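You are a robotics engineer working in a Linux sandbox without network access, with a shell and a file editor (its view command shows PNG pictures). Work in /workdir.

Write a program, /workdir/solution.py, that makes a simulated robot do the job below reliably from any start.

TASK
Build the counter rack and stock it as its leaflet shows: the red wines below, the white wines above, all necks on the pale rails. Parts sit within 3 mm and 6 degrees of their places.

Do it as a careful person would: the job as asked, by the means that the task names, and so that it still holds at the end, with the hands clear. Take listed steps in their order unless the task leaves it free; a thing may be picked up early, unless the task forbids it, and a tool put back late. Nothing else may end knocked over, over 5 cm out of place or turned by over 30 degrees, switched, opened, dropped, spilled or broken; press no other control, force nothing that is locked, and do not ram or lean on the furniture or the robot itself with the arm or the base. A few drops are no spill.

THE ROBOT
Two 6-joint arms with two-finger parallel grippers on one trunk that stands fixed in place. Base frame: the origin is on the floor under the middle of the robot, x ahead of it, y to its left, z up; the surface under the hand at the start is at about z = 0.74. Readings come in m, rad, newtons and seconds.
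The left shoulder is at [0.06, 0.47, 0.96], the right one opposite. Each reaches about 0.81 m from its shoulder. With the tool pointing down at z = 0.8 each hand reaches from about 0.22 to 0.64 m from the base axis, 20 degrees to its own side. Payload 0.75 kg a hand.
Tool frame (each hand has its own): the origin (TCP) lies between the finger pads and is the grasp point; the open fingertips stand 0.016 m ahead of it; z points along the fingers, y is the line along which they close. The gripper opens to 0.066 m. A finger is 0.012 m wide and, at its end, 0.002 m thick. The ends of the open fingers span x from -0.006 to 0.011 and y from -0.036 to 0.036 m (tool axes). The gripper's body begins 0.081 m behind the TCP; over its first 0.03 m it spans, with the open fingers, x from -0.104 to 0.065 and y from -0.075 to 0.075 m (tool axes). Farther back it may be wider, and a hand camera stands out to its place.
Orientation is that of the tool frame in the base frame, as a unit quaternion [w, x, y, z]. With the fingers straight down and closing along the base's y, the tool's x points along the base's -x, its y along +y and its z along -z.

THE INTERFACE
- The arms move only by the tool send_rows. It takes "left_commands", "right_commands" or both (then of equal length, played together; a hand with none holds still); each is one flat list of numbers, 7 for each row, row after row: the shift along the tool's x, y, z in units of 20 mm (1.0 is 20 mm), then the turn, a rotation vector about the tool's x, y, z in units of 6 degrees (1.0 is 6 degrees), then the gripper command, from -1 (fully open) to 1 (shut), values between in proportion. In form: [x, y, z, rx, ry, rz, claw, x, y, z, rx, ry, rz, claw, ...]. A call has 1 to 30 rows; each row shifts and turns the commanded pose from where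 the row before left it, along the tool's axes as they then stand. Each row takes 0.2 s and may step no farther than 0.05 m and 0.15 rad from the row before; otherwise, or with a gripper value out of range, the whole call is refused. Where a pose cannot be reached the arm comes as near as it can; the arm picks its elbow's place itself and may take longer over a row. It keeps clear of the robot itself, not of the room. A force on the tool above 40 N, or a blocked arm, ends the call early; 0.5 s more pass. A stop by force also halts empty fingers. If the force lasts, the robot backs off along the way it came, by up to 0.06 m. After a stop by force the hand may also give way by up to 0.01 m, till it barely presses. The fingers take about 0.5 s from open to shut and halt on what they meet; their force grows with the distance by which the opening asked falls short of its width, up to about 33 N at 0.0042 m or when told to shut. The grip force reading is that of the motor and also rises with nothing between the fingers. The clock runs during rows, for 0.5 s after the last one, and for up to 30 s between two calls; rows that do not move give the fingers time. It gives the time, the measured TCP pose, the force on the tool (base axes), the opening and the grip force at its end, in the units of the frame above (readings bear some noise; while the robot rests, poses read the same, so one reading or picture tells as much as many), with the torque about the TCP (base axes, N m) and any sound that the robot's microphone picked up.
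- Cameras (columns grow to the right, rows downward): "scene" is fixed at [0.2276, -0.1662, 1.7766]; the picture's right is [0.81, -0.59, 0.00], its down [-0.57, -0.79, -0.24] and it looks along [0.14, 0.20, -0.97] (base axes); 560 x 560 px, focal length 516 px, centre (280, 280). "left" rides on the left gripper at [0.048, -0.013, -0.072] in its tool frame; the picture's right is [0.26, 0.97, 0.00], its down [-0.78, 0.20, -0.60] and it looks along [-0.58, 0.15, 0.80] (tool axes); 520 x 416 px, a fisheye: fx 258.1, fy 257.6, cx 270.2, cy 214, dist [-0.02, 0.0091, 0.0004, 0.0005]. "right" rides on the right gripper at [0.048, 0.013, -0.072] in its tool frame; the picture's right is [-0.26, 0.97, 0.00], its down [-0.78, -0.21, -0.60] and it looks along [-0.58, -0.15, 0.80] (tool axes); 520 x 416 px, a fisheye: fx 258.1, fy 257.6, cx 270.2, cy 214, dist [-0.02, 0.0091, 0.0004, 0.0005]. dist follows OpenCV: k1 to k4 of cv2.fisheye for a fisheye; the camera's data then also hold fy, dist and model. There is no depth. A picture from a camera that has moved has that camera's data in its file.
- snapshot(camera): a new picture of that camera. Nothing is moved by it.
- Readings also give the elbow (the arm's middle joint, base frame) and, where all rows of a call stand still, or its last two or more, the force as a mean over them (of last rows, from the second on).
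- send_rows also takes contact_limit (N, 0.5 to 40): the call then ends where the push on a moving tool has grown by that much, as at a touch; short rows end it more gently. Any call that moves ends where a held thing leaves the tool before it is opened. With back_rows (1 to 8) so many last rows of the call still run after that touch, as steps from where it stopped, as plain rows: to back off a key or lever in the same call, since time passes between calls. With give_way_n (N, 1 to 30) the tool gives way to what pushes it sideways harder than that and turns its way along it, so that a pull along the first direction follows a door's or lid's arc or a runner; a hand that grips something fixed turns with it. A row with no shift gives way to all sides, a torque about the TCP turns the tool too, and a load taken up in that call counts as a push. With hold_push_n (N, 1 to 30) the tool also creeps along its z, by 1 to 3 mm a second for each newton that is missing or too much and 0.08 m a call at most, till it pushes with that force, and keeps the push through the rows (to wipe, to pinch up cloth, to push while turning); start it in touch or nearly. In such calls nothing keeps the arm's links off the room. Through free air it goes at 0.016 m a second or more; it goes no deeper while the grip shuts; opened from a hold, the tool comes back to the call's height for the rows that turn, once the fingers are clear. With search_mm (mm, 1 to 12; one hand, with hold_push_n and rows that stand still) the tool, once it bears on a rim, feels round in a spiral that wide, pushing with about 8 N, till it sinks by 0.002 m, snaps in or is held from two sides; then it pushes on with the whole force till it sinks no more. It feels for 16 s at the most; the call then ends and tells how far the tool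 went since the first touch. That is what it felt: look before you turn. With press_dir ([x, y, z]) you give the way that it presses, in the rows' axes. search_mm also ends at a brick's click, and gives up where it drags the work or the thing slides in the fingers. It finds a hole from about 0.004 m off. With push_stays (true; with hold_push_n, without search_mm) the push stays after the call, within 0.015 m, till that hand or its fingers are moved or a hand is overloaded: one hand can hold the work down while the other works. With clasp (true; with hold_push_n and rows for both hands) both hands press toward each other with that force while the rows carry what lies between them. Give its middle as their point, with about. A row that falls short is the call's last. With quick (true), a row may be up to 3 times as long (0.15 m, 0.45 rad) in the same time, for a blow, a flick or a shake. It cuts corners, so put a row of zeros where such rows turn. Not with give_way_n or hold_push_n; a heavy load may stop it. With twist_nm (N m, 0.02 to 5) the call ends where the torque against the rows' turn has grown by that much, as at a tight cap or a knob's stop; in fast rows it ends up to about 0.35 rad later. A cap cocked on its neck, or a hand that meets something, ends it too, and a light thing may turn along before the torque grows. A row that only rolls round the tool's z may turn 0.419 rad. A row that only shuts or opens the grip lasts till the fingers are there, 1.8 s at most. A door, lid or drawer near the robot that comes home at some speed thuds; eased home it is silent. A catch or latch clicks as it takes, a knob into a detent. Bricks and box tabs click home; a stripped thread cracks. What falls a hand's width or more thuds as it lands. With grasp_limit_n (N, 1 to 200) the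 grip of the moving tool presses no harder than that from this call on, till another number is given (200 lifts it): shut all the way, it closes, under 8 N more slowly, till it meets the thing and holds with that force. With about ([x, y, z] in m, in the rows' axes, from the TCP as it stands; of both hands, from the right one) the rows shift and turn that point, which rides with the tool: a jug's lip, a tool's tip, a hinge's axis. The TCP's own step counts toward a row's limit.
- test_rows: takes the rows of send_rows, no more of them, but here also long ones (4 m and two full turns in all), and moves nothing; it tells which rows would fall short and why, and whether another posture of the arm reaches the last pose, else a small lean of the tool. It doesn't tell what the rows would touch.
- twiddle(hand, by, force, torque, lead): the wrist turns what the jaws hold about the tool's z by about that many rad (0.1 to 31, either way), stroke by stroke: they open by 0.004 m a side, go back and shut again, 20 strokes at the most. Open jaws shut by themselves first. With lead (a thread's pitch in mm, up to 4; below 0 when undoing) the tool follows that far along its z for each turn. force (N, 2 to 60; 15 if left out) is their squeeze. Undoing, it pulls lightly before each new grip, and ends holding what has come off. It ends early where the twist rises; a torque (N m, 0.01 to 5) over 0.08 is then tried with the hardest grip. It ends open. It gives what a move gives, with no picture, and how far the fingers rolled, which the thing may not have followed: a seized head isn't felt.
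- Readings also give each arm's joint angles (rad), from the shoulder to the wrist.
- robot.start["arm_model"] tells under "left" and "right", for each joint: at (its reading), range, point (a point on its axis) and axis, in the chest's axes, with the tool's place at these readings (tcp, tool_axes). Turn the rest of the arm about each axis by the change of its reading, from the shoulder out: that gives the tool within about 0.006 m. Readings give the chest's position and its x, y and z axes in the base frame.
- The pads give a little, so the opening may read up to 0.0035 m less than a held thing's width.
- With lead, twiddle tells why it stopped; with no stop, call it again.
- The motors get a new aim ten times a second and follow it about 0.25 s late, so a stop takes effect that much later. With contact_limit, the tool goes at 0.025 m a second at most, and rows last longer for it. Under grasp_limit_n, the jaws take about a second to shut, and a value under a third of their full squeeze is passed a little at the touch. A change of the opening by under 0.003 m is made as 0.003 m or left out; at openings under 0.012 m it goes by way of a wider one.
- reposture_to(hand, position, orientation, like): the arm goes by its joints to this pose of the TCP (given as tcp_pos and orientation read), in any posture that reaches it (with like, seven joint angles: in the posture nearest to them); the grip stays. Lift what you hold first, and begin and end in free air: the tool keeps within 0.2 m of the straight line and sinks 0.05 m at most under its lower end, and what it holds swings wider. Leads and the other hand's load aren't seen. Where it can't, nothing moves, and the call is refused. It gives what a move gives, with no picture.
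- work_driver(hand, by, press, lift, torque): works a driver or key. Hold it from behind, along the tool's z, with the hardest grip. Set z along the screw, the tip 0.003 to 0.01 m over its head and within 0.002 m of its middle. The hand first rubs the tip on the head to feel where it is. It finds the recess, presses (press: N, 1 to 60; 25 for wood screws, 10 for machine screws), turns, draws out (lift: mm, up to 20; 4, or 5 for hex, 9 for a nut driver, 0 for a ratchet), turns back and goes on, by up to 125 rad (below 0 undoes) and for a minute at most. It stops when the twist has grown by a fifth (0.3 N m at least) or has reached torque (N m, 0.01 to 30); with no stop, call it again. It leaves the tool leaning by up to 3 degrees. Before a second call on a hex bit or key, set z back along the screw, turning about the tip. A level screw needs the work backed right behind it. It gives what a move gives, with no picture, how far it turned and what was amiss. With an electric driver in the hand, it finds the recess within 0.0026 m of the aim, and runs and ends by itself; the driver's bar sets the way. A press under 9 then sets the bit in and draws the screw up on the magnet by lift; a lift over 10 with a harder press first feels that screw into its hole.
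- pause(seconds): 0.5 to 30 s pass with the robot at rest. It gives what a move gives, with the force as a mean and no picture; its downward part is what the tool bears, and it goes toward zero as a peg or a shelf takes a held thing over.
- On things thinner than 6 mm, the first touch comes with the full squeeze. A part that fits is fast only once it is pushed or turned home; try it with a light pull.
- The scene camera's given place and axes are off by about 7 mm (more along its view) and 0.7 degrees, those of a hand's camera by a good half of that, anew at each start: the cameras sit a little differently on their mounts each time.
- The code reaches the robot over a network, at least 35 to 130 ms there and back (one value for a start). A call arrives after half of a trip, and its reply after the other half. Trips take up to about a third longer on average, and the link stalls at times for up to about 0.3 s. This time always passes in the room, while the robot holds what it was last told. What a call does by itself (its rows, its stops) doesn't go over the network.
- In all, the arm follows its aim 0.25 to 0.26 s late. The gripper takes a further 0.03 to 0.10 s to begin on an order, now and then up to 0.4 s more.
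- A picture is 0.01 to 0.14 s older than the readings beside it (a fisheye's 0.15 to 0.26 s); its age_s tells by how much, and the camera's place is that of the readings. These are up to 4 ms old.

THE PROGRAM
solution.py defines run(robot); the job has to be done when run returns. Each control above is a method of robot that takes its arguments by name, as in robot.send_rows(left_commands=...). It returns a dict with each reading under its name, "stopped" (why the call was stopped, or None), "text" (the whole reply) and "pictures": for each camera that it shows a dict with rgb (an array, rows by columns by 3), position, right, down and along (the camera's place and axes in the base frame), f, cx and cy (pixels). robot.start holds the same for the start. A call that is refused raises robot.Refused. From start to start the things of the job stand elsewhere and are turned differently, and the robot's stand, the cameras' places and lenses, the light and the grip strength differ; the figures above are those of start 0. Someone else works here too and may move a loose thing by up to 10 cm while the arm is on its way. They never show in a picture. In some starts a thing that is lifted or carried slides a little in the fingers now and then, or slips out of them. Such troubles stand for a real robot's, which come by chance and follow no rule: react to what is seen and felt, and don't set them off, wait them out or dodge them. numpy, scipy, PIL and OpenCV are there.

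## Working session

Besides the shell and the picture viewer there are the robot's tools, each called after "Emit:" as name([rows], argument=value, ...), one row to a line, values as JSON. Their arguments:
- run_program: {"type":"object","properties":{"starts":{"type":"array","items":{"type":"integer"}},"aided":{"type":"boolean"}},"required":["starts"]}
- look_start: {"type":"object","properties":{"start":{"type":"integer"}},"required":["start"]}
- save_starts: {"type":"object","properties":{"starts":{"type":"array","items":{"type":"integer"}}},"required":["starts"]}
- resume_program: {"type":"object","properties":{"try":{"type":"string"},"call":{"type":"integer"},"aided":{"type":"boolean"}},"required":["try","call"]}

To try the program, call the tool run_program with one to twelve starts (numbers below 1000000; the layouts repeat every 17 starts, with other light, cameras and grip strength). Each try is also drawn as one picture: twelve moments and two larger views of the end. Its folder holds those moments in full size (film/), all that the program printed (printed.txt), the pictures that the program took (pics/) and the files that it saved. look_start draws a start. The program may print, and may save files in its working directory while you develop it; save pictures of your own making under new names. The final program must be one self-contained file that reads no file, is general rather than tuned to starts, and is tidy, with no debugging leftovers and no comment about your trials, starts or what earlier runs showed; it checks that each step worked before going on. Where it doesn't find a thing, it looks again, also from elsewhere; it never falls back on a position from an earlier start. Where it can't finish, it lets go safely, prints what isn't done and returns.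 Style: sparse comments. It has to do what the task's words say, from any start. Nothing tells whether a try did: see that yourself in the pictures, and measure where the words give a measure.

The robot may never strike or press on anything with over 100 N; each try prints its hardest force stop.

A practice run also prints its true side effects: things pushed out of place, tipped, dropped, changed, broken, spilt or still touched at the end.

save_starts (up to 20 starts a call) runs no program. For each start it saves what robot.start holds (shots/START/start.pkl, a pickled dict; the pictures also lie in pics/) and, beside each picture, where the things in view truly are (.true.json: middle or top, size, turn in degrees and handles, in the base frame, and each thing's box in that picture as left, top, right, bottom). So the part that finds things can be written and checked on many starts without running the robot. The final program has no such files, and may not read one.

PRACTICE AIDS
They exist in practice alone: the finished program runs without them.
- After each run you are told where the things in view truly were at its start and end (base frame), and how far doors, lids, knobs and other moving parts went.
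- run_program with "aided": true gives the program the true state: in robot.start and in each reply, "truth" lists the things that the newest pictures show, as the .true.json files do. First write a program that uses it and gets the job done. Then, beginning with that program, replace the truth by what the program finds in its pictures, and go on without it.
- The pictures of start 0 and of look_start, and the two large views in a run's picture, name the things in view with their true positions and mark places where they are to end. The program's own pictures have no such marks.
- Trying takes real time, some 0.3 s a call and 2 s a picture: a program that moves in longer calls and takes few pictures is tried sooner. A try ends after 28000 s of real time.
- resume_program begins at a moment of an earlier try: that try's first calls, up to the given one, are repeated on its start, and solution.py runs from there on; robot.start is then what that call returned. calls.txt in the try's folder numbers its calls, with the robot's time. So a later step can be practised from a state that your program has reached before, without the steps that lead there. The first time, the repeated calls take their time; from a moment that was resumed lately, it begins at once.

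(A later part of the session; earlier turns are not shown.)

```bash
cd /workdir && cat dev/src/30_vision.py dev/src/45_search.py
```

```text
# ---------------------------------------------------------------- pictures

class View:
    """A picture with its camera; T is the camera's frame (x right, y down, z along)."""

    def __init__(self, picture):
        self.rgb = np.asarray(picture["rgb"])
        u, _, v = np.linalg.svd(np.array([picture["right"], picture["down"], picture["along"]], float).T)
        self.T = frame(picture["position"], u @ v)
        self.f = np.array([picture["f"], picture.get("fy", picture["f"])], float)
        self.c = np.array([picture["cx"], picture["cy"]], float)
        self.k = np.array(picture["dist"], float) if picture.get("model") == "fisheye" else None
        self.smooth = cv2.GaussianBlur(self.rgb.astype(np.float32), (0, 0), 0.7)
        self.usable = np.zeros(self.rgb.shape[:2], np.uint8)
        self.usable[3:-3, 3:-3] = 1
        if self.k is not None:
            v, u = np.indices(self.usable.shape)
            self.usable[(np.hypot(u - self.c[0], v - self.c[1]) > 1.03 * self.f[0]) | (v > 0.9 * len(v))] = 0
        self.open = self.usable.copy()
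        self.ridges, self.maps = None, {}

    @property
    def eye(self):
        return self.T[:3, 3]

    def bend(self, t):
        k, t2 = self.k, t * t
        return 1 + t2 * (k[0] + t2 * (k[1] + t2 * (k[2] + t2 * k[3])))

    def project(self, P):
        Q = local(self.T, P)
        if self.k is None:
            return Q[..., :2] / np.maximum(Q[..., 2:], 1e-4) * self.f + self.c
        r = np.hypot(Q[..., 0], Q[..., 1]) + 1e-12
        t = np.arctan2(r, Q[..., 2])
        return Q[..., :2] * (t * self.bend(t) / r)[..., None] * self.f + self.c

    def at(self, image, uv):
        """Nearest pixels of the image; its border stands for all that lies outside."""
        u = np.clip(np.rint(uv[..., 0]), 0, image.shape[1] - 1).astype(np.intp)
        v = np.clip(np.rint(uv[..., 1]), 0, image.shape[0] - 1).astype(np.intp)
        return image[v, u]

    def cover(self, mask, P, margin):
        """Clears the mask where the convex hull of the points shows."""
        P = P[local(self.T, P)[:, 2] > 5 * MM]
        if len(P) > 2:
            hull = cv2.convexHull(np.clip(np.rint(self.project(P)), -3000, 3000).astype(np.int32))
            cv2.fillConvexPoly(mask, hull, 0)
            cv2.polylines(mask, [hull], True, 0, 2 * margin + 1)

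    def visible(self, P, blockers):
        seen = self.at(self.usable, self.project(P)) > 0
        for thing in blockers:
            if seen.any():
                seen[seen] = ~thing.hides(P[seen], self.eye)
        return seen

    def slope(self, P):
        """Pixels per metre: the picture's two axes by the room's three."""
        uv = self.project(P)
        return uv, np.stack([self.project(P + 1e-5 * e) - uv for e in np.eye(3)], -1) / 1e-5

    def strength(self, uv, normal, sign, reach):
        """Edge strength on short lines across the expected edges."""
        offsets = np.arange(-reach - 2, reach + 3)
        grid = (uv[:, None] + offsets[:, None] * normal[:, None]).astype(np.float32)
        line = cv2.remap(self.smooth, grid[..., 0], grid[..., 1], cv2.INTER_LINEAR, borderMode=cv2.BORDER_REPLICATE)
        change = (line[:, 2:] - line[:, :-2]) / 2
        size = norm(change) * (change.sum(-1) * sign[:, None] <= 0)
        return size, (line[:, 2:] + line[:, :-2]).mean(-1) / 2


class Outline:
    """The edges of a thing as the view should show them."""

    def __init__(self, view, thing, seen):
        rows = thing.edges(view.eye)[seen]
        self.P = rows[:, :3]
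        self.uv, self.slope = view.slope(self.P)
        along = np.einsum("nij,nj->ni", self.slope, rows[:, 3:6])
        self.weight = np.minimum(norm(along) / 3, 1)
        self.normal = unit(np.c_[along[:, 1], -along[:, 0]])
        self.pull = np.einsum("ni,nij->nj", self.normal, self.slope)
        self.sign = np.sign((self.pull * rows[:, 6:]).sum(1))
        self.across = np.abs(unit(rows[:, 3:6]) @ thing.axis) < 0.93

    def jacobian(self, pivot):
        return np.c_[self.pull, np.cross(self.P - pivot, self.pull)]

    def peaks(self, view, reach):
        """Offsets of the edges found across each sample, and how clear each is."""
        size, level = view.strength(self.uv, self.normal, self.sign, reach)
        left, mid, right = size[:, :-2], size[:, 1:-1], size[:, 2:]
        offset = np.arange(-reach, reach + 1) + 0.5 * (left - right) / np.minimum(left - 2 * mid + right, -1e-6)
        contrast = mid / (0.035 * level[:, 1:-1] + 3.5)
        clear = np.where((mid >= left) & (mid > right), contrast ** 2 / (1 + contrast ** 2), 0) ** 2
        return np.where(clear > 0, offset, 0), clear


def fit(views, fixed, loose=(), held=(), blockers=(), camera=None, pivot=None, reaches=(6, 3, 2)):
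    """Moves the first view's camera and the loose and held things till their edges match the pictures.

    camera is the spread of that camera's pose about the pivot; loose and held are pairs of thing and
    spread, and held things ride with the camera. Gives each thing's share of matched edges with the
    number of its edges in sight, and the covariance of each moved pose.
    """
    pairs = list(loose) + list(held)
    things = list(fixed) + [thing for thing, _ in pairs]
    riding = [thing for thing, _ in held]
    spreads = [np.zeros((6, 6)) if camera is None else camera] + [S for _, S in pairs]
    pivot = views[0].eye if pivot is None else pivot
    first = [views[0].T] + [thing.T for thing, _ in pairs]
    x = np.zeros(6 * len(spreads))
    seen = {}
    for reach in reaches:
        blocks = []
        for view in views:
            if reach > 2 or view not in seen:
                points = [thing.edges(view.eye)[:, :3] for thing in things]
                seen[view] = np.split(view.visible(np.vstack(points), things + list(blockers)),
                                      np.cumsum([len(P) for P in points])[:-1])
            for i, thing in enumerate(things):
                if seen[view][i].any():
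                    outline = Outline(view, thing, seen[view][i])
                    J = np.zeros((len(outline.P), len(x)))
                    if view is views[0] and thing not in riding:
                        J[:, :6] = -outline.jacobian(pivot) @ spreads[0]
                    k = i - len(fixed) + 1
                    if k > 0:
                        J[:, 6 * k:6 * k + 6] = outline.jacobian(thing.p) @ spreads[k]
                    blocks.append((J, *outline.peaks(view, reach), outline.weight, outline.across, np.full(len(J), i)))
        if not blocks:
            return {thing: (0.0, 0.0) for thing in things}, [S @ S.T for S in spreads]
        J, offset, clear, weight, across, owner = (np.concatenate(part) for part in zip(*blocks))
        step = np.zeros(len(x))
        for width in np.geomspace(max(0.6 * reach, 0.7), max(0.22 * reach, 0.55), 6):
            odds = clear * np.exp(-0.5 * ((offset - (J @ step)[:, None]) / width) ** 2)
            total = odds.sum(1)
            aim = (odds * offset).sum(1) / (total + 1e-12)
            W = weight * total / (total + 0.12) * np.minimum(clear.max(1) + 0.1, 1) / max(1.2, width) ** 2
            H = (J * W[:, None]).T @ J + np.eye(len(x))
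            step = np.linalg.solve(H, (J * W[:, None]).T @ aim - x)
        x += step
        moves = [S @ x[6 * k:6 * k + 6] for k, S in enumerate(spreads)]
        views[0].T = twisted(first[0], moves[0], pivot)
        for (thing, _), T, move in zip(pairs, first[1:], moves[1:]):
            thing.T = twisted(T, move)
            if thing in riding:
                thing.T = twisted(thing.T, moves[0], pivot)
    match = (clear * np.exp(-0.5 * (offset - (J @ step)[:, None]) ** 2)).max(1) * weight
    counts = np.bincount(owner, weight, len(things))
    shares = np.minimum(np.bincount(owner, match, len(things)) / (counts + 1),
                        (np.bincount(owner, match * across, len(things)) + 3) / (np.bincount(owner, weight * across, len(things)) + 3) + 0.1)
    C = np.linalg.inv(H)
    return (dict(zip(things, zip(shares, counts))),
            [S @ C[6 * k:6 * k + 6, 6 * k:6 * k + 6] @ S.T for k, S in enumerate(spreads)])


def edge_maps(view, blur):
    """For each of eight directions: how near a clear edge across that direction is."""
    if view.ridges is None:
        gx, gy = (cv2.Sobel(view.smooth, cv2.CV_32F, *d, scale=1 / 8) for d in ((1, 0), (0, 1)))
        xx, yy, xy = (gx * gx).sum(-1), (gy * gy).sum(-1), (gx * gy).sum(-1)
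        contrast = (xx + yy) / (0.035 * view.smooth.mean(-1) + 3.5) ** 2
        way = 0.5 * np.arctan2(2 * xy, xx - yy)
        size = np.sqrt(xx + yy)
        v, u = np.indices(size.shape, np.float32)
        crest = np.ones(size.shape, bool)
        for s in (1, -1):
            crest &= size >= cv2.remap(size, u + s * np.cos(way), v + s * np.sin(way), cv2.INTER_LINEAR)
        clear = crest * (contrast / (1 + contrast)) ** 2 * view.usable
        view.ridges = [(clear * np.maximum(np.cos(2 * (way - k * np.pi / 8)), 0) ** 3).astype(np.float32) for k in range(8)]
    if blur not in view.maps:
        view.maps[blur] = np.stack([np.minimum(cv2.GaussianBlur(r, (0, 0), blur) * 2.5 * blur, 1) for r in view.ridges])
    return view.maps[blur]


def evidence(view, uv, normal, blur):
    maps = edge_maps(view, blur)
    way = np.rint(np.arctan2(normal[..., 1], normal[..., 0]) * 8 / np.pi).astype(np.intp) % 8
    u = np.clip(np.rint(uv[..., 0]), 0, maps.shape[2] - 1).astype(np.intp)
    v = np.clip(np.rint(uv[..., 1]), 0, maps.shape[1] - 1).astype(np.intp)
    return maps[way, v, u]


def template_scores(views, shape, rows, poses, blur):
    """Mean edge evidence for an outline in each of many poses. A round shape turns its x to the eye."""
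    scores = []
    rows = rows.astype(np.float32)
    for T in np.array_split(poses.astype(np.float32), len(poses) * len(rows) // 100000 + 1):
        found, expected = 0, 4
        for view in views:
            if isinstance(shape, Turned):
                T[:, :3, 1] = unit(np.cross(T[:, :3, 2], view.eye - T[:, :3, 3]))
                T[:, :3, 0] = np.cross(T[:, :3, 1], T[:, :3, 2])
            uv = view.project(apply(T, rows[:, :3]))
            along = view.project(apply(T, rows[:, :3] + rows[:, 3:6])) - uv
            weight = np.minimum(norm(along) / 3, 1) * view.at(view.open, uv)
            found = found + (weight * evidence(view, uv, along[..., ::-1] * (1, -1), blur)).sum(1)
            expected = expected + weight.sum(1)
        scores.append(found / expected)
    return np.concatenate(scores)


def hunt(views, things, blockers, S, pivot, seed=0, samples=260):
    """The shift and turn of the things together, within the spread S, that best meets the pictures' edges."""
    outlines = [Outline(view, thing, view.visible(thing.edges(view.eye)[:, :3], list(things) + list(blockers)))
                for view in views for thing in things]
    P, uv, slope, normal, weight, sign = (np.concatenate([getattr(o, name) for o in outlines])
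                                          for name in ("P", "uv", "slope", "normal", "weight", "sign"))
    if weight.sum() < 5:
        return np.zeros(6)
    rng = np.random.default_rng(seed)
    odds = weight * (1 + 2 * np.abs(sign))
    some = rng.choice(len(P), samples, p=odds / odds.sum())
    source = np.repeat(np.arange(len(outlines)) // len(things), [len(o.P) for o in outlines])[some]
    J = (np.concatenate([slope, np.cross((P - pivot)[:, None], slope)], 2)[some] @ S).astype(np.float32)
    mean, width = np.zeros(6), np.eye(6)
    for count, keep in ((2500, 50), (1000, 35), (700, 30), (500, 25), (300, 20)):
        x = mean + rng.normal(size=(count, 6)) @ width.T
        scatter = np.sqrt(((J @ width) ** 2).sum((1, 2)).mean() / 2)
        blur = min((1.2, 2.0, 3.2, 5.0), key=lambda b: abs(b - 0.45 * scatter))
        places = uv[some] + (x.astype(np.float32) @ J.reshape(-1, 6).T).reshape(count, -1, 2)
        score = sum(evidence(views[i], places[:, source == i], normal[some][source == i], blur).sum(1) for i in set(source))
        best = x[np.argsort(0.002 * (x * x).sum(1) - score / samples)[:keep]]
        share = np.linspace(1, 0.1, keep) ** 2
        mean = np.average(best, 0, share)
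        width = root(np.cov(best.T, aweights=share) + 0.05 * width @ width.T)
    return S @ best[:5].mean(0)


def felt_tone(red, green, blue):
    return 3 * np.clip(green - red - np.percentile(cv2.blur(green - red, (7, 7)), 97) + 0.1, -0.03, 0.07)


def paper_tone(red, green, blue):
    return blue


def find_sheet(views, tone, half, poses, filled=0.0):
    """The pose in which a rectangle is most clearly higher in tone than what surrounds it."""
    rim = rectangle(half, 0, 50 * MM)
    inward = 10 * MM * unit(np.cross(rim[:, 3:6], EZ))
    face = grid(np.linspace(-0.8, 0.8, 5), np.linspace(-0.92, 0.92, 13), [0]) * half
    score = 0
    for view in views:
        image = np.where(view.usable, cv2.GaussianBlur(tone(*np.log(view.smooth + 10).transpose(2, 0, 1)), (0, 0), 3), np.nan)
        inside, outside, middle = (view.at(image, view.project(apply(poses, P)))
                                   for P in (rim[:, :3] + inward, rim[:, :3] - inward, face))
        score = score + np.nansum(np.clip(inside - outside, -0.2, 0.3), 1) + filled * np.nansum(middle, 1)
    return poses[score.argmax()]


def find_mount(views, nominal, width):
    """The hand camera's true place on the tool, from the outline of the dark fingers."""
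    fingers = Thing("fingers", np.eye(4), FingerOutline(width))
    shifts = grid(*[np.arange(-n, n + 1) * 1.2 * MM for n in (11, 8, 13)])
    score = 0
    for view in views:
        view.T = nominal
        outline = Outline(view, fingers, slice(0, None, 2))
        grey = np.log(cv2.GaussianBlur(view.smooth.mean(-1), (0, 0), 1.5) + 15)
        uv, inward = view.project(outline.P - shifts[:, None]), 3.5 * outline.normal * outline.sign[:, None]
        score = score + np.clip(view.at(grey, uv - inward) - view.at(grey, uv + inward), -0.3, 0.6).mean(1)
    for view in views:
        view.T = shifted(nominal, shifts[score.argmax()])
    coarse = views[0].T
    fit(views, [], loose=[(fingers, spread(3, 0.25))], reaches=(4, 3, 2))
    return inv(fingers.T) @ coarse


# ---------------------------------------------------------------- finding loose parts

# The bright kind first; then ways to rest: turn, height of the middle, steps of place and of yaw, range of yaw.
ATTITUDES = ((BOTTLES, [(LYING, BOTTLE_R, 7 * MM, 6, 360)]),
             (RAILS, [(np.eye(3), RAIL_HALF[2], 5 * MM, 3, 180)]),
             (("post",), [(np.eye(3), PIN_END, 2.5 * MM, 360, 360), (LYING, POST_R, 4 * MM, 12, 180)]))


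def ground(board, P):
    return np.where((np.abs(local(board.T, P)[..., :2]) < BOARD_HALF[:2]).all(-1), BOARD_Z, TABLE_Z)


def rest_spread(thing, board, shift_mm):
    """How far a resting thing may be from its pose. Across the board's edge it may lean."""
    half = thing.shape.half
    turn = min(shift_mm * MM / half.max() / DEG * 0.8, 8)
    if abs(thing.axis[2]) > 0.7:
        return spread((shift_mm, shift_mm, 0.4), (0.4, 0.4, 4 * shift_mm * (thing.kind in RAILS)))
    R = np.c_[unit(np.cross(thing.axis, EZ)), thing.axis, EZ]
    if np.ptp(ground(board, np.vstack([thing.spine(1) + side * half.min() * R[:, 0] for side in (-1, 1)]))) > 0:
        return spread((shift_mm, shift_mm, 0.4 * shift_mm), (turn, 3.5 * shift_mm * (thing.kind in RAILS), turn), R)
    return spread((shift_mm, shift_mm, 0.4), (0.3, 0.3, turn), R)


class Search:
    """Looks for loose parts in a set of pictures whose cameras are known."""

    def __init__(self, views, board, known):
        self.views, self.board, self.known = views, board, []
        for view in views:
            view.open = view.usable.copy()
            rim = np.rint(view.project(apply(board.T, rectangle(BOARD_HALF, 0, 10 * MM)[:, :3]))).astype(np.int32)
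            for a, b in zip(rim, rim[1:]):
                if norm(a - b) < 40:
                    cv2.line(view.open, a.tolist(), b.tolist(), 0, 3)
            for shape, at in board.shape.members[1:]:
                view.cover(view.open, apply(board.T, shape.lines[:, :3] + at), 1)
        for thing in known:
            self.explain(thing)

    def explain(self, thing):
        self.known.append(thing)
        for view in self.views:
            view.cover(view.open, thing.edges(view.eye)[:, :3], 1)

    def proposals(self, lead, kind, R, height, step, turn, full):
        """Distinct poses, best first, that the lead picture suggests and the others bear out."""
        shape = SHAPES[kind]
        places = grid(np.arange(0.2, 0.76, step), self.board.p[1] + np.arange(-0.56, 0.56, step), [0.0])
        places[:, 2] = ground(self.board, places) + height
        strays = (edge_maps(lead, 1.2).max(0) > 0.35) & (lead.open > 0)
        gap = lead.at(cv2.distanceTransform((~strays).astype(np.uint8), cv2.DIST_L2, 3), lead.project(places))
        places = places[(gap < (shape.half[0] + 6 * MM) * lead.f[0] / norm(places - lead.eye))
                        & (lead.at(lead.usable, lead.project(places)) > 0)]
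        for thing in self.known:
            places = places[thing.distance(places) > 0.6 * shape.half[0]]
        if not len(places):
            return []
        eye = R.T @ (0.25 * EZ if height < PIN_END else np.array([0.1, 0, 0.22]))
        model = Thing(kind, np.eye(4))
        rows = model.edges(eye)
        rows = rows[~model.hides(rows[:, :3], eye)]
        poses = frames(places, [rz(a) @ R for a in np.arange(0, full, turn) * DEG])
        for views, count, keep in (([lead], 14, 20000), ([lead], 50, 2500), (self.views, 70, 600)):
            some = rows[np.linspace(0, len(rows) - 1, count).astype(int)]
            scores = template_scores(views, shape, some, poses, 1.2 if kind == "post" and len(views) == 1 else 2.0)
            poses = poses[np.argsort(-scores)[:keep]]
        distinct = []
        while len(poses) and len(distinct) < 8:
            distinct.append(poses[0])
            poses = poses[Thing(kind, poses[0]).distance(poses[:, :3, 3]) > 8 * MM]
        return distinct

    def colour(self, thing):
        """Its colour over the board's, as logarithms of red, green and blue."""
        P = thing.spine(0.6)
        felt = apply(self.board.T, grid(np.linspace(-0.15, 0.15, 12), np.linspace(-0.37, 0.37, 30), [0]))
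        ratios = []
        for view in self.views:
            seen, around = view.visible(P, self.known), view.at(view.open, view.project(felt)) > 0
            if seen.any() and around.sum() > 10:
                ratios += list(np.log((view.at(view.smooth, view.project(P[seen])) + 8)
                                      / (np.median(view.at(view.smooth, view.project(felt[around])), 0) + 8)))
        return np.median(ratios, 0) if ratios else np.zeros(3)

    def lower(self, thing):
        """Brings the thing to rest on what lies under it."""
        for _ in range(2):
            P = apply(thing.T, thing.shape.skin)
            thing.T = shifted(thing.T, -min(self.board.distance(P).min(), P[:, 2].min() - TABLE_Z) * EZ)

    def refine(self, thing, shift_mm, seed=0):
        S = rest_spread(thing, self.board, shift_mm)
        thing.T = twisted(thing.T, hunt(self.views, [thing], self.known, S, thing.p, seed))
        marks, _ = fit(self.views, [], [(thing, S)], blockers=self.known + [self.board], reaches=(3, 2))
        share, count = marks[thing]
        return share * min(count / 25, 1)

    def named(self, kinds, T):
        return Thing(kinds[-1] if self.colour(Thing(kinds[0], T))[1] < 0 else kinds[0], T)

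    def judge(self, kinds, T):
        """The part that the pictures show near this pose, and how well they show it."""
        starts = [T]
        if kinds == RAILS:
            starts = [shifted(T @ frame(R=ry(k * np.pi / 2)), s * T[:3, 0] - 3 * MM * (k % 2) * EZ)
                      for k in (0, 1, 3, 2) for s in (0, -8 * MM, 8 * MM)][:10]
        elif kinds == BOTTLES:
            starts.append(T @ frame(R=rx(np.pi)))
        options = []
        for seed, start in enumerate(starts):
            thing = self.named(kinds, start)
            options.append((self.refine(thing, 3.5, seed), thing.T))
            if seed in (2, 6) and not 0.25 < max(score for score, _ in options) < 0.6:
                break
        thing = self.named(kinds, max(options, key=lambda option: option[0])[1])
        for shift_mm in (2, 1):
            self.lower(thing)
            score = self.refine(thing, shift_mm)
        red, green, blue = self.colour(thing)
        if thing.kind == "post":
            score += 0.15 * np.clip((red - blue - 0.8) / 0.4, -1, 0)
        elif thing.kind in RAILS:
            score += 0.15 * np.clip((red - blue - 0.3) / 0.2, -1, 0)
        elif thing.kind == "white":
            score += 0.12 + 0.2 * np.clip((0.2 - red + blue) / 0.2, -1, 0)
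        return score, thing

    def fits_in(self, thing):
        return all(other.distance(thing.spine(0.55)).min() > 0.4 * thing.shape.half.min() for other in self.known)

    def relocate(self, thing):
        """Finds a standing thing anew around its last place."""
        eye = thing.p + 0.25 * EZ
        rows = thing.shape.lines[~thing.hides(thing.edges(eye)[:, :3], eye)]
        places = thing.p + grid(*[np.arange(-125, 126, 5) * MM] * 2, [0])
        poses = frames(places, [rz(a) @ thing.T[:3, :3] for a in YAWS])
        for count, keep in ((30, 5000), (150, 8)):
            some = rows[np.linspace(0, len(rows) - 1, count).astype(int)]
            poses = poses[np.argsort(-template_scores(self.views, thing.shape, some, poses, 2.0))[:keep]]
        options = []
        for T in [thing.T, *poses]:
            copy = Thing(thing.kind, T)
            options.append((self.refine(copy, 3), copy.T))
        thing.T = max(options, key=lambda option: option[0])[1]

    def in_rack(self, ghost):
        """How well the pictures show a part in or near an empty place of the rack."""
        S = spread((6, 1, 1), 1) if ghost.kind in BOTTLES else spread(1, 1)
        ghost.T = twisted(ghost.T, hunt(self.views, [ghost], self.known, S, ghost.p))
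        share, count = fit(self.views, [], [(ghost, S)], blockers=self.known, reaches=(3, 2))[0][ghost]
        return share * min(count / 80, 1)

    def find(self, wanted, ghosts):
        """Finds as many of the wanted kinds as it can, the large ones first. Ghosts mark the rack's empty places."""
        found = []
        for kinds, attitudes in ATTITUDES:
            missing, doubtful, tried = [kind for kind in wanted if kind in kinds], [], []

            def take(score, thing, least):
                if score > least and thing.kind in missing and self.fits_in(thing):
                    missing.remove(thing.kind)
                    found.append(thing)
                    self.explain(thing)

            for ghost in ghosts:
                if ghost.kind in missing:
                    take(self.in_rack(ghost), ghost, 0.45)
            for lead, attitude in itertools.product(self.views, attitudes):
                misses = 0
                for T in self.proposals(lead, kinds[0], *attitude) if missing else []:
                    new = all(norm(T[:3, 3] - other[:3, 3]) > 6 * MM for other in tried)
                    if missing and new and misses < 3 and self.fits_in(Thing(kinds[0], T)):
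                        tried.append(T)
                        doubtful.append(self.judge(kinds, T))
                        take(*doubtful[-1], 0.56)
                        misses += doubtful[-1][1] not in found
            for option in sorted(doubtful, key=lambda option: -option[0]):
                take(*option, 0.42)
        return found
```

```bash
cd /workdir && cat dev/src/40_arm.py dev/src/60_plan.py
```

```text
# ---------------------------------------------------------------- the arms

UPPER_ARM, FOREARM, TOOL = np.array([0.0595, 0, 0.3]), 0.3, 0.1998
LOW = np.array([-3.05, -1.81, 0.24, -3.05, -1.83, -3.05])
HIGH = np.array([3.05, 1.22, 3.1, 3.05, 2.19, 3.05])
DOWN = np.diag([-1.0, 1.0, -1.0])
OFFSET_SPREAD = np.array([0.03, 0.015, 0.02, 0.055, 0.025, 0.085])
SHIFT_SPREAD = np.array([16, 16, 5]) * MM


class Trouble(Exception):
    """A step did not work."""


class Chain:
    """An arm's nominal kinematics. Angles are signed alike for both arms."""

    def __init__(self, shoulder):
        self.shoulder = shoulder

    def links(self, q):
        turret = rz(q[0])
        upper = turret @ ry(q[1])
        fore = upper @ ry(q[2])
        rolled = fore @ rz(q[3])
        R = rolled @ ry(q[4]) @ rz(q[5])
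        elbow = self.shoulder + upper @ UPPER_ARM
        wrist = elbow + FOREARM * fore[:, 2]
        axes = np.array([EZ, turret[:, 1], turret[:, 1], fore[:, 2], rolled[:, 1], R[:, 2]])
        return frame(wrist + TOOL * R[:, 2], R), axes, np.array([self.shoulder, self.shoulder, elbow, wrist, wrist, wrist])

    def pose(self, q):
        return self.links(q)[0]

    def jacobian(self, q):
        T, axes, points = self.links(q)
        return np.c_[np.cross(axes, T[:3, 3] - points), axes].T

    def solve(self, T):
        """Joint angles for one pose or many, elbow up; the arm points at what is out of reach."""
        w = T[..., :3, 3] - TOOL * T[..., :3, 2] - self.shoulder
        upper, crook = norm(UPPER_ARM), np.arctan2(UPPER_ARM[0], UPPER_ARM[2])
        bend = np.arccos(np.clip((norm(w) ** 2 - upper ** 2 - FOREARM ** 2) / (2 * upper * FOREARM), -1, 1))
        waist = np.arctan2(w[..., 1], w[..., 0])
        lean = (np.arctan2(norm(w[..., :2]), w[..., 2]) - crook
                - np.arctan2(FOREARM * np.sin(bend), upper + FOREARM * np.cos(bend)))
        fore = Rotation.from_euler("ZY", np.stack([waist, lean + bend + crook], -1).reshape(-1, 2)).as_matrix()
        M = fore.reshape(*waist.shape, 3, 3).swapaxes(-1, -2) @ T[..., :3, :3]
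        return np.stack([waist, lean, bend + crook, np.arctan2(M[..., 1, 2], M[..., 0, 2]),
                         np.arccos(np.clip(M[..., 2, 2], -1, 1)), np.arctan2(M[..., 2, 1], -M[..., 2, 0])], -1)


def wrapped(a):
    return (a + np.pi) % (2 * np.pi) - np.pi


class Calibration:
    """Learns from the hand's pictures where the tool truly is at given joint readings.

    Joint offsets, sag and the placing of the arm are linear terms; a smooth field over the postures
    and the play of the last moves take up the rest.
    """

    def __init__(self, chain):
        self.chain = chain
        self.offsets, self.shift = np.zeros(6), np.zeros(3)
        self.records = []
        self.rest = np.zeros(6)

    def terms(self, q, load):
        q = q + self.offsets
        T, J = self.chain.pose(q), self.chain.jacobian(q)
        sag = J[2] * [0, 0.02, 0.05, 0.05, 0.06, 0]
        return T, J, np.c_[J * OFFSET_SPREAD, np.eye(6, 3) * SHIFT_SPREAD, J * sag, J * sag * 0.6 * load,
                           spread(0.7, 0.3, T[:3, :3])]

    def kernel(self, a, b):
        """Covariance of the pose errors of two lists of (readings, travel so far, jacobian, terms)."""
        (qa, ta, Ja, Fa), (qb, tb, Jb, Fb) = ([np.array(part) for part in zip(*side)] for side in (a, b))
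        near = np.exp(-0.5 * (((qa[:, None] - qb) / [0.5, 0.4, 0.6, 0.8, 0.6, 1.5]) ** 2).sum(-1))
        recent = np.exp(-np.abs(ta[:, None] - tb) / 0.25)
        Ja, Jb = (J.reshape(-1, 6) * [1, 1, 1.3, 2.2, 2, 2.2] for J in (Ja, Jb))
        return (Fa.reshape(len(Ja), -1) @ Fb.reshape(len(Jb), -1).T
                + Ja @ Jb.T * np.kron(0.003 ** 2 * near + 0.0014 ** 2 * recent, np.ones((6, 6))))

    def add(self, q, load, travel, T, C):
        self.records.append((q, load, travel, T, 4 * C + spread(0.2, 0.06) ** 2))
        if len(self.records) > 36:
            postures = np.array([record[0] for record in self.records])
            del self.records[(norm(np.diff(postures, axis=0))[:-3] + 0.002 * np.arange(33)).argmin()]
        for again in (True, False) if len(self.records) > 4 else (True, True, False):
            self.known, misses = [], []
            for q, load, travel, T, _ in self.records:
                nominal, J, F = self.terms(q, load)
                self.known.append((q, travel, J, F))
                misses.append(twist(nominal, T) + J @ self.offsets)
            K = self.kernel(self.known, self.known)
            for i, record in enumerate(self.records):
                K[6 * i:6 * i + 6, 6 * i:6 * i + 6] += record[4]
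            self.inverse = np.linalg.inv(K)
            self.weights = self.inverse @ np.concatenate(misses)
            if again:
                learnt = np.vstack([F for *_, F in self.known]).T @ self.weights
                self.offsets, self.shift = OFFSET_SPREAD * learnt[:6], SHIFT_SPREAD * learnt[6:9]
        self.rest = self.records[-1][4] @ self.weights[-6:]

    def predict(self, q, load, travel):
        """The tool's pose and its covariance."""
        nominal, J, F = self.terms(q, load)
        here = [(q, travel, J, F)]
        C = self.kernel(here, here)
        if not self.records:
            return nominal, C
        k = self.kernel(here, self.known)
        rest = self.rest * np.exp(-abs(travel - self.records[-1][2]) / 0.4)
        return twisted(nominal, k @ self.weights - J @ self.offsets + rest), C - k @ self.inverse @ k.T


class Drive:
    """Learns how far the soft joints stay from their commands.

    The terms, six each: the unknown start of the commanded pose, a steady offset, the arm's weight,
    a load's weight, friction, and a passing rest.
    """

    def __init__(self, chain):
        self.chain = chain
        self.x = np.r_[np.zeros(12), np.array([0, 42, 5, 20, 20, 0, 0, 16, 12, 20, 20, 0]) * 1e-3, np.ones(6), np.zeros(6)]
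        self.P = np.diag(np.r_[np.zeros(6), 1, 4, 5, 2, 3, 1, 0, 10, 12, 20, 20, 0, 0, 6, 8, 15, 15, 0, [200] * 6, [3] * 6] * 1e-3) ** 2
        self.origin = None

    def restart(self, q, shift_mm, turn_deg):
        self.origin = self.chain.pose(q)[:3, 3]
        self.x[:6] = self.P[:6] = self.P[:, :6] = 0
        self.P[:6, :6] = spread(shift_mm, turn_deg) ** 2

    def terms(self, q, way, load):
        J = self.chain.jacobian(q)
        start = np.linalg.solve(J.T @ J + 1e-4 * np.eye(6), J.T @ levered(np.eye(6), self.chain.pose(q)[:3, 3] - self.origin))
        friction = np.array([2.5, 3 + 22 * abs(J[2, 1]) + max(load, 0), 7 + max(load, 0), 3.5, 4, 3.2]) * 1e-3
        return np.hstack([start] + [np.diag(d) for d in (np.ones(6), -J[2], -J[2] * load, -way * friction, np.ones(6))])

    def trail(self, q, way, load):
        """Reading less command for joints that have come this way (1 or -1), or rest in between."""
        return self.terms(q, way, load) @ self.x

    def learn(self, q, way, load, trail, sliding, travel):
        keep = np.r_[np.ones(30), [np.exp(-travel / 0.5 - 0.03)] * 6]
        self.x, self.P = keep * self.x, self.P * np.outer(keep, keep) + np.diag(1 - keep ** 2) * 0.003 ** 2
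        H = self.terms(q, way, load)[sliding]
        miss = trail[sliding] - H @ self.x
        S = H @ self.P @ H.T + np.eye(len(H)) * (0.003 + 0.003 * min(travel, 1)) ** 2
        gain = np.linalg.solve(S + np.diag(np.maximum(miss ** 2 / 9 - np.diag(S), 0)), H @ self.P).T
        self.x, self.P = self.x + gain @ miss, self.P - gain @ H @ self.P


class Arm:
    def __init__(self, robot, name):
        self.robot, self.name = robot, name
        self.side = 1 if name == "left" else -1
        start = robot.start
        chest = frame(start["chest position"], np.array(start["chest axes"]).T)
        self.chain = Chain(apply(chest, start["arm_model"][name]["point"][1]))
        self.calibration = Calibration(self.chain)
        self.q, self.travel = None, 0.0
        self.read(start)
        self.drive = Drive(self.chain)
        self.drive.restart(self.q, 3, 0.5)
        self.aim, self.way = self.q - self.drive.trail(self.q, 0, 0), np.zeros(6)
        self.opening = self.width
        self.held = self.hold = self.grasp = None
        w, x, y, z = start[name + "_orientation"]
        tool = frame(start[name + "_tcp_pos"], Rotation.from_quat([x, y, z, w]).as_matrix())
        self.mount = inv(tool) @ View(start["pictures"][name]).T

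    def read(self, reply):
        q = np.array(reply[self.name + "_joint angles"])[[0, 1, 3, 4, 5, 6]] * [-self.side, 1, 1, -self.side, 1, -self.side]
        if self.q is not None:
            self.travel += norm(q - self.q)
        self.q, self.width = q, reply[self.name + "_grip_width"]

    @property
    def load(self):
        return float(self.held is not None and self.held.kind in BOTTLES)

    @property
    def emptied(self):
        return self.held is not None and self.width < 0.4 * self.grasp

    def pose_at(self, q):
        return self.calibration.predict(q, self.load, self.travel + norm(q - self.q))[0]

    @property
    def T(self):
        return self.pose_at(self.q)

    def rough_pose(self, q):
        return shifted(self.chain.pose(q + self.calibration.offsets), self.calibration.shift)

    def rough_joints(self, T):
        return wrapped(self.chain.solve(frame(-self.calibration.shift) @ T) - self.calibration.offsets)

    def joints_for(self, T):
        q = self.rough_joints(T)
        for _ in range(3):
            J = self.chain.jacobian(q + self.calibration.offsets)
            q = q + np.linalg.solve(J.T @ J + 1e-5 * np.eye(6), J.T @ twist(self.pose_at(q), T))
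        return q

    def strain(self, T, load):
        """How awkward the poses are for the arm; infinite if out of reach.

        With a load on a nearly straight arm, the joints' friction alone reads as an overload.
        """
        q = self.rough_joints(T)
        room = np.stack([(HIGH[1] - 0.02 - q[..., 1]) / 0.06, (q[..., 2] - 0.55 - 0.35 * load) / 0.14, (2.6 - q[..., 2]) / 0.15,
                         (q[..., 4] - 0.2) / 0.15, (2.1 - q[..., 4]) / 0.1, (2.0 - np.abs(q[..., 3])) / 0.3,
                         (2.9 - np.abs(q[..., 5])) / 0.1, (1.7 - np.abs(q[..., 0])) / 0.1], -1)
        cost = 2 * np.exp(-np.maximum(room, 0)).sum(-1) + 0.1 * q[..., 3] ** 2 + 0.03 * q[..., 5] ** 2
        return np.where(room.min(-1) > 0, cost, np.inf)

    def within_reach(self, T):
        """The pose, drawn toward the shoulder as far as need be."""
        inward = unit((self.chain.shoulder - T[:3, 3] + TOOL * T[:3, 2]) * (1, 1, 0))
        options = np.array([shifted(T, d * inward) for d in np.arange(0, 0.3, 0.01)])
        return options[(self.strain(options, self.load) + 0.15 * np.arange(30)).argmin()]

    def limbs(self, q):
        """Clouds of points whose hulls hold the turret, the upper arm, the forearm and the hand."""
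        T, _, joints = self.chain.links(q + self.calibration.offsets)
        ball = 55 * MM * unit(grid(*[[-1.0, 0, 1]] * 3))
        ends = (joints[0] - 0.12 * EZ, joints[0], joints[2], joints[3])
        clouds = [np.vstack([a + ball, b + ball]) for a, b in zip(ends, ends[1:])] + [apply(T, hand_points(self.width))]
        return [P + self.calibration.shift for P in clouds]

    def send(self, aims):
        """Plays commanded joint angles, one row for each."""
        rows = []
        T = self.chain.pose(self.aim)
        claw = float(np.clip(1 - 2 * self.opening / FULL_WIDTH, -1, 1))
        for aim in aims:
            goal = self.chain.pose(aim)
            d = twist(T, goal)
            count = int(max(norm(d[:3]) / 0.048, norm(d[3:]) / 0.145)) + 1
            for _ in range(count):
                R = T[:3, :3]
                rows += [*(R.T @ d[:3] / count / 0.02), *(R.T @ d[3:] / count / (6 * DEG)), claw]
                T = twisted(T, d / count)
        for i in range(0, len(rows), 210):
            try:
                reply = self.robot.send_rows(**{self.name + "_commands": [float(v) for v in rows[i:i + 210]]})
            except self.robot.Refused as refusal:
                raise Trouble("a move of the %s arm was refused: %s" % (self.name, refusal))
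            self.read(reply)
            if reply["stopped"]:
                self.aim = self.q.copy()
                self.drive.restart(self.q, 6, 1.2)
                raise Trouble("the %s arm was stopped: %s" % (self.name, reply["stopped"].split(": ")[-1].split(";")[0]))
        self.aim = np.array(aims[-1])
        if self.emptied:
            raise Trouble("the %s part has slipped out" % self.held.kind)

    def follow(self, path, rest=1, free=True, push=0.0):
        """Takes the joints along the path of readings, leading each by its friction. push counts in bottle weights."""
        middle, forward = (self.drive.trail(self.q, way, self.load) for way in (0, 1))
        way = np.clip((self.q - self.aim - middle) / (forward - middle), -1, 1)
        anchor, before, aims = self.q.copy(), self.q.copy(), []
        for q in path:
            going = np.abs(q - anchor) > 0.0012
            way = np.where(going, np.sign(q - anchor), 0.7 * way)
            anchor[going] = q[going]
            aims.append(np.clip(q - self.drive.trail(q, way, self.load - push), LOW, HIGH))
        self.way = way
        self.send(aims + aims[-1:] * rest)
        if free:
            sliding = (np.abs(way) == 1) | (np.abs(self.q - path[-1]) > 0.004)
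            way = np.where(np.abs(way) == 1, way, np.sign(self.q - before))
            self.drive.learn(self.q, way, self.load, self.q - self.aim, sliding, norm(self.q - before))

    def slowness(self, elbow):
        return 1 + 4 * bool(self.held) * np.clip((0.9 + 0.3 * self.load - elbow) / 0.2, 0, 1)

    def glide(self, T, step=8 * MM, **options):
        """A straight, slow move of the tool."""
        start, goal = self.T, self.joints_for(T)
        d = twist(start, T)
        step = min(step, 8 * MM / self.slowness(self.q[2]))
        count = int(max(norm(d[:3]) / step, norm(d[3:]) / (6 * step))) + 1
        shares = np.arange(1, count + 1) / count
        ends = wrapped(self.q - self.rough_joints(start)), wrapped(goal - self.rough_joints(T))
        path = [self.rough_joints(between(start, T, s)) + (1 - s) * ends[0] + s * ends[1] for s in shares]
        if np.abs(np.diff([self.q] + path, axis=0)).max() > 0.6:
            raise Trouble("no straight way for the %s arm" % self.name)
        self.follow(path, **options)

    def sweep(self, stations):
        """A move in joint space through the stations, eased at both ends and slow where it carries at a stretch."""
        path = np.vstack([np.linspace(a, b, 12) for a, b in zip([self.q] + stations, stations)])
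        places = np.array([self.chain.pose(q)[:3, 3] for q in path])
        lengths = np.maximum(norm(np.diff(places, axis=0)) / 0.035, np.abs(np.diff(path, axis=0)).max(1) / 0.1) + 1e-6
        marks = np.r_[0, np.cumsum(lengths * self.slowness(path[1:, 2]))]
        count = int(marks[-1]) + 3
        pace = np.minimum(np.minimum(np.arange(1, count + 1), np.arange(count, 0, -1)), 2.5)
        self.follow(np.array([np.interp(np.cumsum(pace) / pace.sum() * marks[-1], marks, column) for column in path.T]).T, rest=2)

    def nudge(self, T, points, tolerance, **options):
        """A short move that takes the tool's points to where the pose T has them.

        A joint stays still where it would add more scatter than it mends; turning back scatters most.
        """
        now = self.T
        J = self.chain.jacobian(self.q + self.calibration.offsets)
        A = np.vstack([(J[:3] + np.cross(J[3:].T, P - now[:3, 3]).T) / tolerance[:, None]
                       for P in apply(now, points)] + [J[3:] / (1.3 * DEG)])
        b = np.r_[((apply(T, points) - apply(now, points)) / tolerance).ravel(), twist(now, T)[3:] / (1.3 * DEG)]
        choices = []
        for used in itertools.product((0, 1), repeat=6):
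            B = A * used
            dq = np.linalg.solve(B.T @ B + 100 * np.eye(6), B.T @ b)
            scatter = B * (0.0019 - 0.0007 * np.sign(dq) * self.way)
            choices.append((((B @ dq - b) ** 2).sum() + (scatter ** 2).sum(), dq))
        self.follow([self.q + min(choices, key=lambda choice: choice[0])[1]], **options)

    def settle(self, T, tolerance, tries):
        """Nudges the pads to where the pose has them."""
        for _ in range(tries):
            if norm((apply(T, PAD) - apply(self.T, PAD)) / tolerance) > 1:
                self.nudge(T, [PAD], tolerance)

    def grip(self, opening):
        self.opening = opening
        self.send([self.aim] * 3)



# ---------------------------------------------------------------- choosing how to take and set down

HOVER = 55 * MM
BOTTLE_BALANCE = -18 * MM


class Grips:
    """Ways to hold a part: the tool's frames in the part's frame, with their widths and costs."""

    def __init__(self, rows):
        self.frames, self.widths, self.costs = (np.array(column) for column in zip(*rows))


def pinch(point, closing, approach, depth):
    """The tool's frame with the point between the pads, by the depth ahead of the TCP."""
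    x = np.cross(closing, approach)
    return frame(point - depth * approach - PAD_X * x, np.c_[x, closing, approach])


def post_grips():
    for tilt, z in itertools.product(range(-90, 91, 6), (5, 17)):
        blind = np.exp(-((tilt - 31) / 14) ** 2)
        yield (pinch(z * MM * EZ, EY, ry(tilt * DEG) @ -EZ, (12 if abs(tilt) > 40 else 8) * MM), 2 * POST_R,
               min(((tilt + 12) / 40) ** 2, 3) + blind + (z > 5))


def bottle_grips():
    for tilt, roll, side in itertools.product(range(-48, 49, 6), range(-36, 37, 4), (1, -1)):
        R = rz(roll * DEG) @ ry(tilt * DEG)
        yield (pinch(BOTTLE_BALANCE * EZ, R @ EY * side, R @ EX, (4 if abs(roll) < 22 else 7.5) * MM), 2 * BOTTLE_R,
               (tilt / 35) ** 2 + (roll / 20) ** 2 + 2 * (side > 0))


def rail_grips():
    for face, y, tilt, side in itertools.product(range(4), (0, -74, 74, -90, 90), range(-54, 55, 9), (1, -1)):
        R = ry(face * np.pi / 2) @ rx(tilt * DEG)
        yield (pinch(y * MM * EY + 2 * MM * ry(face * np.pi / 2) @ EZ, R @ EX * side, R @ -EZ, 9 * MM),
               2 * RAIL_HALF[2 * (face % 2)], (tilt / 35) ** 2 + (y / 60) ** 2)


GRIPS = {"post": Grips(post_grips())}
GRIPS.update(dict.fromkeys(BOTTLES, Grips(bottle_grips())))
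GRIPS.update(dict.fromkeys(RAILS, Grips(rail_grips())))
HULL = hand_points(0.04)[cv2.convexHull(hand_points(0.04)[:, [0, 2]].astype(np.float32), returnPoints=False)[:, 0]]


def opening_for(width):
    return min(width + 13 * MM, FULL_WIDTH - 2 * MM)


def way_out(T):
    """The direction nearest to straight up in which open fingers leave a part."""
    return unit(EZ - T[2, 1] * T[:3, 1])


def alike(kind, purpose):
    """Turns of a part that serve as well to take, seat, lay down or hand over, with their costs."""
    if kind == "post":
        return [(rz(a * DEG) @ rx(end), 0) for a in range(0, 360, 8) for end in (0, np.pi)]
    if kind in BOTTLES:
        return [(rz(a * DEG), 7 * (abs(a) > 5) + abs(a) / 4) for a in ((0,) if purpose == "take" else range(-28, 29, 4))]
    if purpose in ("take", "lay"):
        return [(ry(a * DEG), (a / 12) ** 2) for a in range(-28, 29, 7)]
    return [(np.eye(3), 0)] + [(rz(np.pi), 0)] * (purpose == "seat")


class Stance:
    """A part in one place, and what it costs each arm to have its hand on it there."""

    def __init__(self, cell, part, T, purpose, grips=None, things=None):
        self.part, self.T = part, T
        self.grips = grips or GRIPS[part.kind]
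        self.things = things or cell.things(part)
        turns, costs = zip(*alike(part.kind, purpose))
        self.variants = T @ frames([np.zeros(3)], turns)
        if purpose == "lay":
            self.variants[:, 2, 3] += (part.shape.skin @ T[2, :3]).min() - (part.shape.skin @ self.variants[:, 2, :3].T).min(0)
        self.tools = self.variants[:, None] @ self.grips.frames
        heights = self.tools[..., 2, :3] @ HULL.T + self.tools[..., 2, 3:]
        fair = (self.tools[..., 2, 2] < -0.35) & (heights.min(-1) > TABLE_Z)
        extra = np.array(costs)[:, None] + sum(4 * np.exp(-(((self.tools - failed) * (2, 2, 2, 15)) ** 2).sum((2, 3)))
                                               for failed in cell.shunned)
        self.checked = np.zeros(fair.shape, bool)
        self.costs = {}
        for arm in cell.arms:
            self.costs[arm] = np.full(fair.shape, np.inf)
            if fair.any():
                self.costs[arm][fair] = arm.strain(self.tools[fair], part.kind in BOTTLES)
            self.costs[arm] += extra

    def check(self, k, n):
        """Adds the cost of coming close to other things."""
        T = self.tools[k, n]
        P = apply(T, hand_points(opening_for(self.grips.widths[n])))
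        body = np.arange(len(P)) >= 2 * len(FINGER_POINTS)
        around, below = clearance(P + np.array([0, 0.4, 0.8])[:, None, None] * HOVER * way_out(T), self.things)
        own = Thing(self.part.kind, self.T).distance(P[body])
        room = np.array([(around[:, ~body].min() - 2.5 * MM) / 0.004, (below[:, ~body].min() + 1 * MM) / 0.0035,
                         (min(around[:, body].min(), below[:, body].min(), own.min()) - 6 * MM) / 0.008])
        self.checked[k, n] = True
        for costs in self.costs.values():
            costs[k, n] += 3 * np.exp(-room).sum() if room.min() > 0 else np.inf


def best_grip(arm, stances):
    """The cheapest grip that serves the arm in all the stances: its cost, its number and the variant in each."""
    for _ in range(900):
        total = stances[0].grips.costs + sum(stance.costs[arm].min(0) for stance in stances)
        n = total.argmin()
        variants = [stance.costs[arm][:, n].argmin() for stance in stances]
        unchecked = [(stance, k) for stance, k in zip(stances, variants) if not stance.checked[k, n]]
        if total[n] == np.inf or not unchecked:
            return total[n], n, variants
        unchecked[0][0].check(unchecked[0][1], n)
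    return np.inf, n, variants


class Move:
    """The best way for one of the arms to hold a part through all the stances."""

    def __init__(self, arms, *stances):
        (self.cost, n, variants), self.arm = min(((best_grip(arm, stances), arm) for arm in arms), key=lambda option: option[0][0])
        first, last = stances[0], stances[-1]
        self.part, self.grip, self.width = first.part, first.grips.frames[n], first.grips.widths[n]
        self.approach = inv(first.T) @ first.tools[variants[0], n]
        self.stop, self.end = last.T, last.variants[variants[-1]]


def free_places(cell, part, things, aloft, count):
    """Poses clear of the things: on the board or in its holders, or else aloft between the arms."""
    rng = np.random.default_rng(cell.surveys)
    R = LYING if part.kind not in RAILS else np.eye(3) if abs(part.axis[2]) > 0.7 else levelled(part)
    poses = [cell.board.T @ frame(at + PIN_END * EZ) for at in BLOCKS if part.kind == "post"]
    poses = [T for T in poses if clearance(apply(T, part.shape.skin), things)[0].min() > 20 * MM]
    for x, y, z, yaw, roll in rng.uniform(-1, 1, (3000, 5)):
        T = frame(cell.board.p + BOARD_HALF * (x, y, 0) - (part.shape.skin @ R[2]).min() * EZ, rz(np.pi * yaw) @ R)
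        if aloft:
            T = frame((0.36 + 0.08 * x, 0.12 * y, 0.92 + 0.04 * z), rz(np.pi * yaw) @ ry(np.pi * roll / 2))
        P = apply(T, part.shape.skin[::3])
        around, below = clearance(P + 2 * MM * EZ, things)
        on_board = (np.abs(local(cell.board.T, P)[:, :2]) < BOARD_HALF[:2] - 5 * MM).all()
        if around.min() > 22 * MM and below.min() > 1.5 * MM and (aloft or on_board):
            poses.append(T)
            if len(poses) >= count:
                break
    return poses
```

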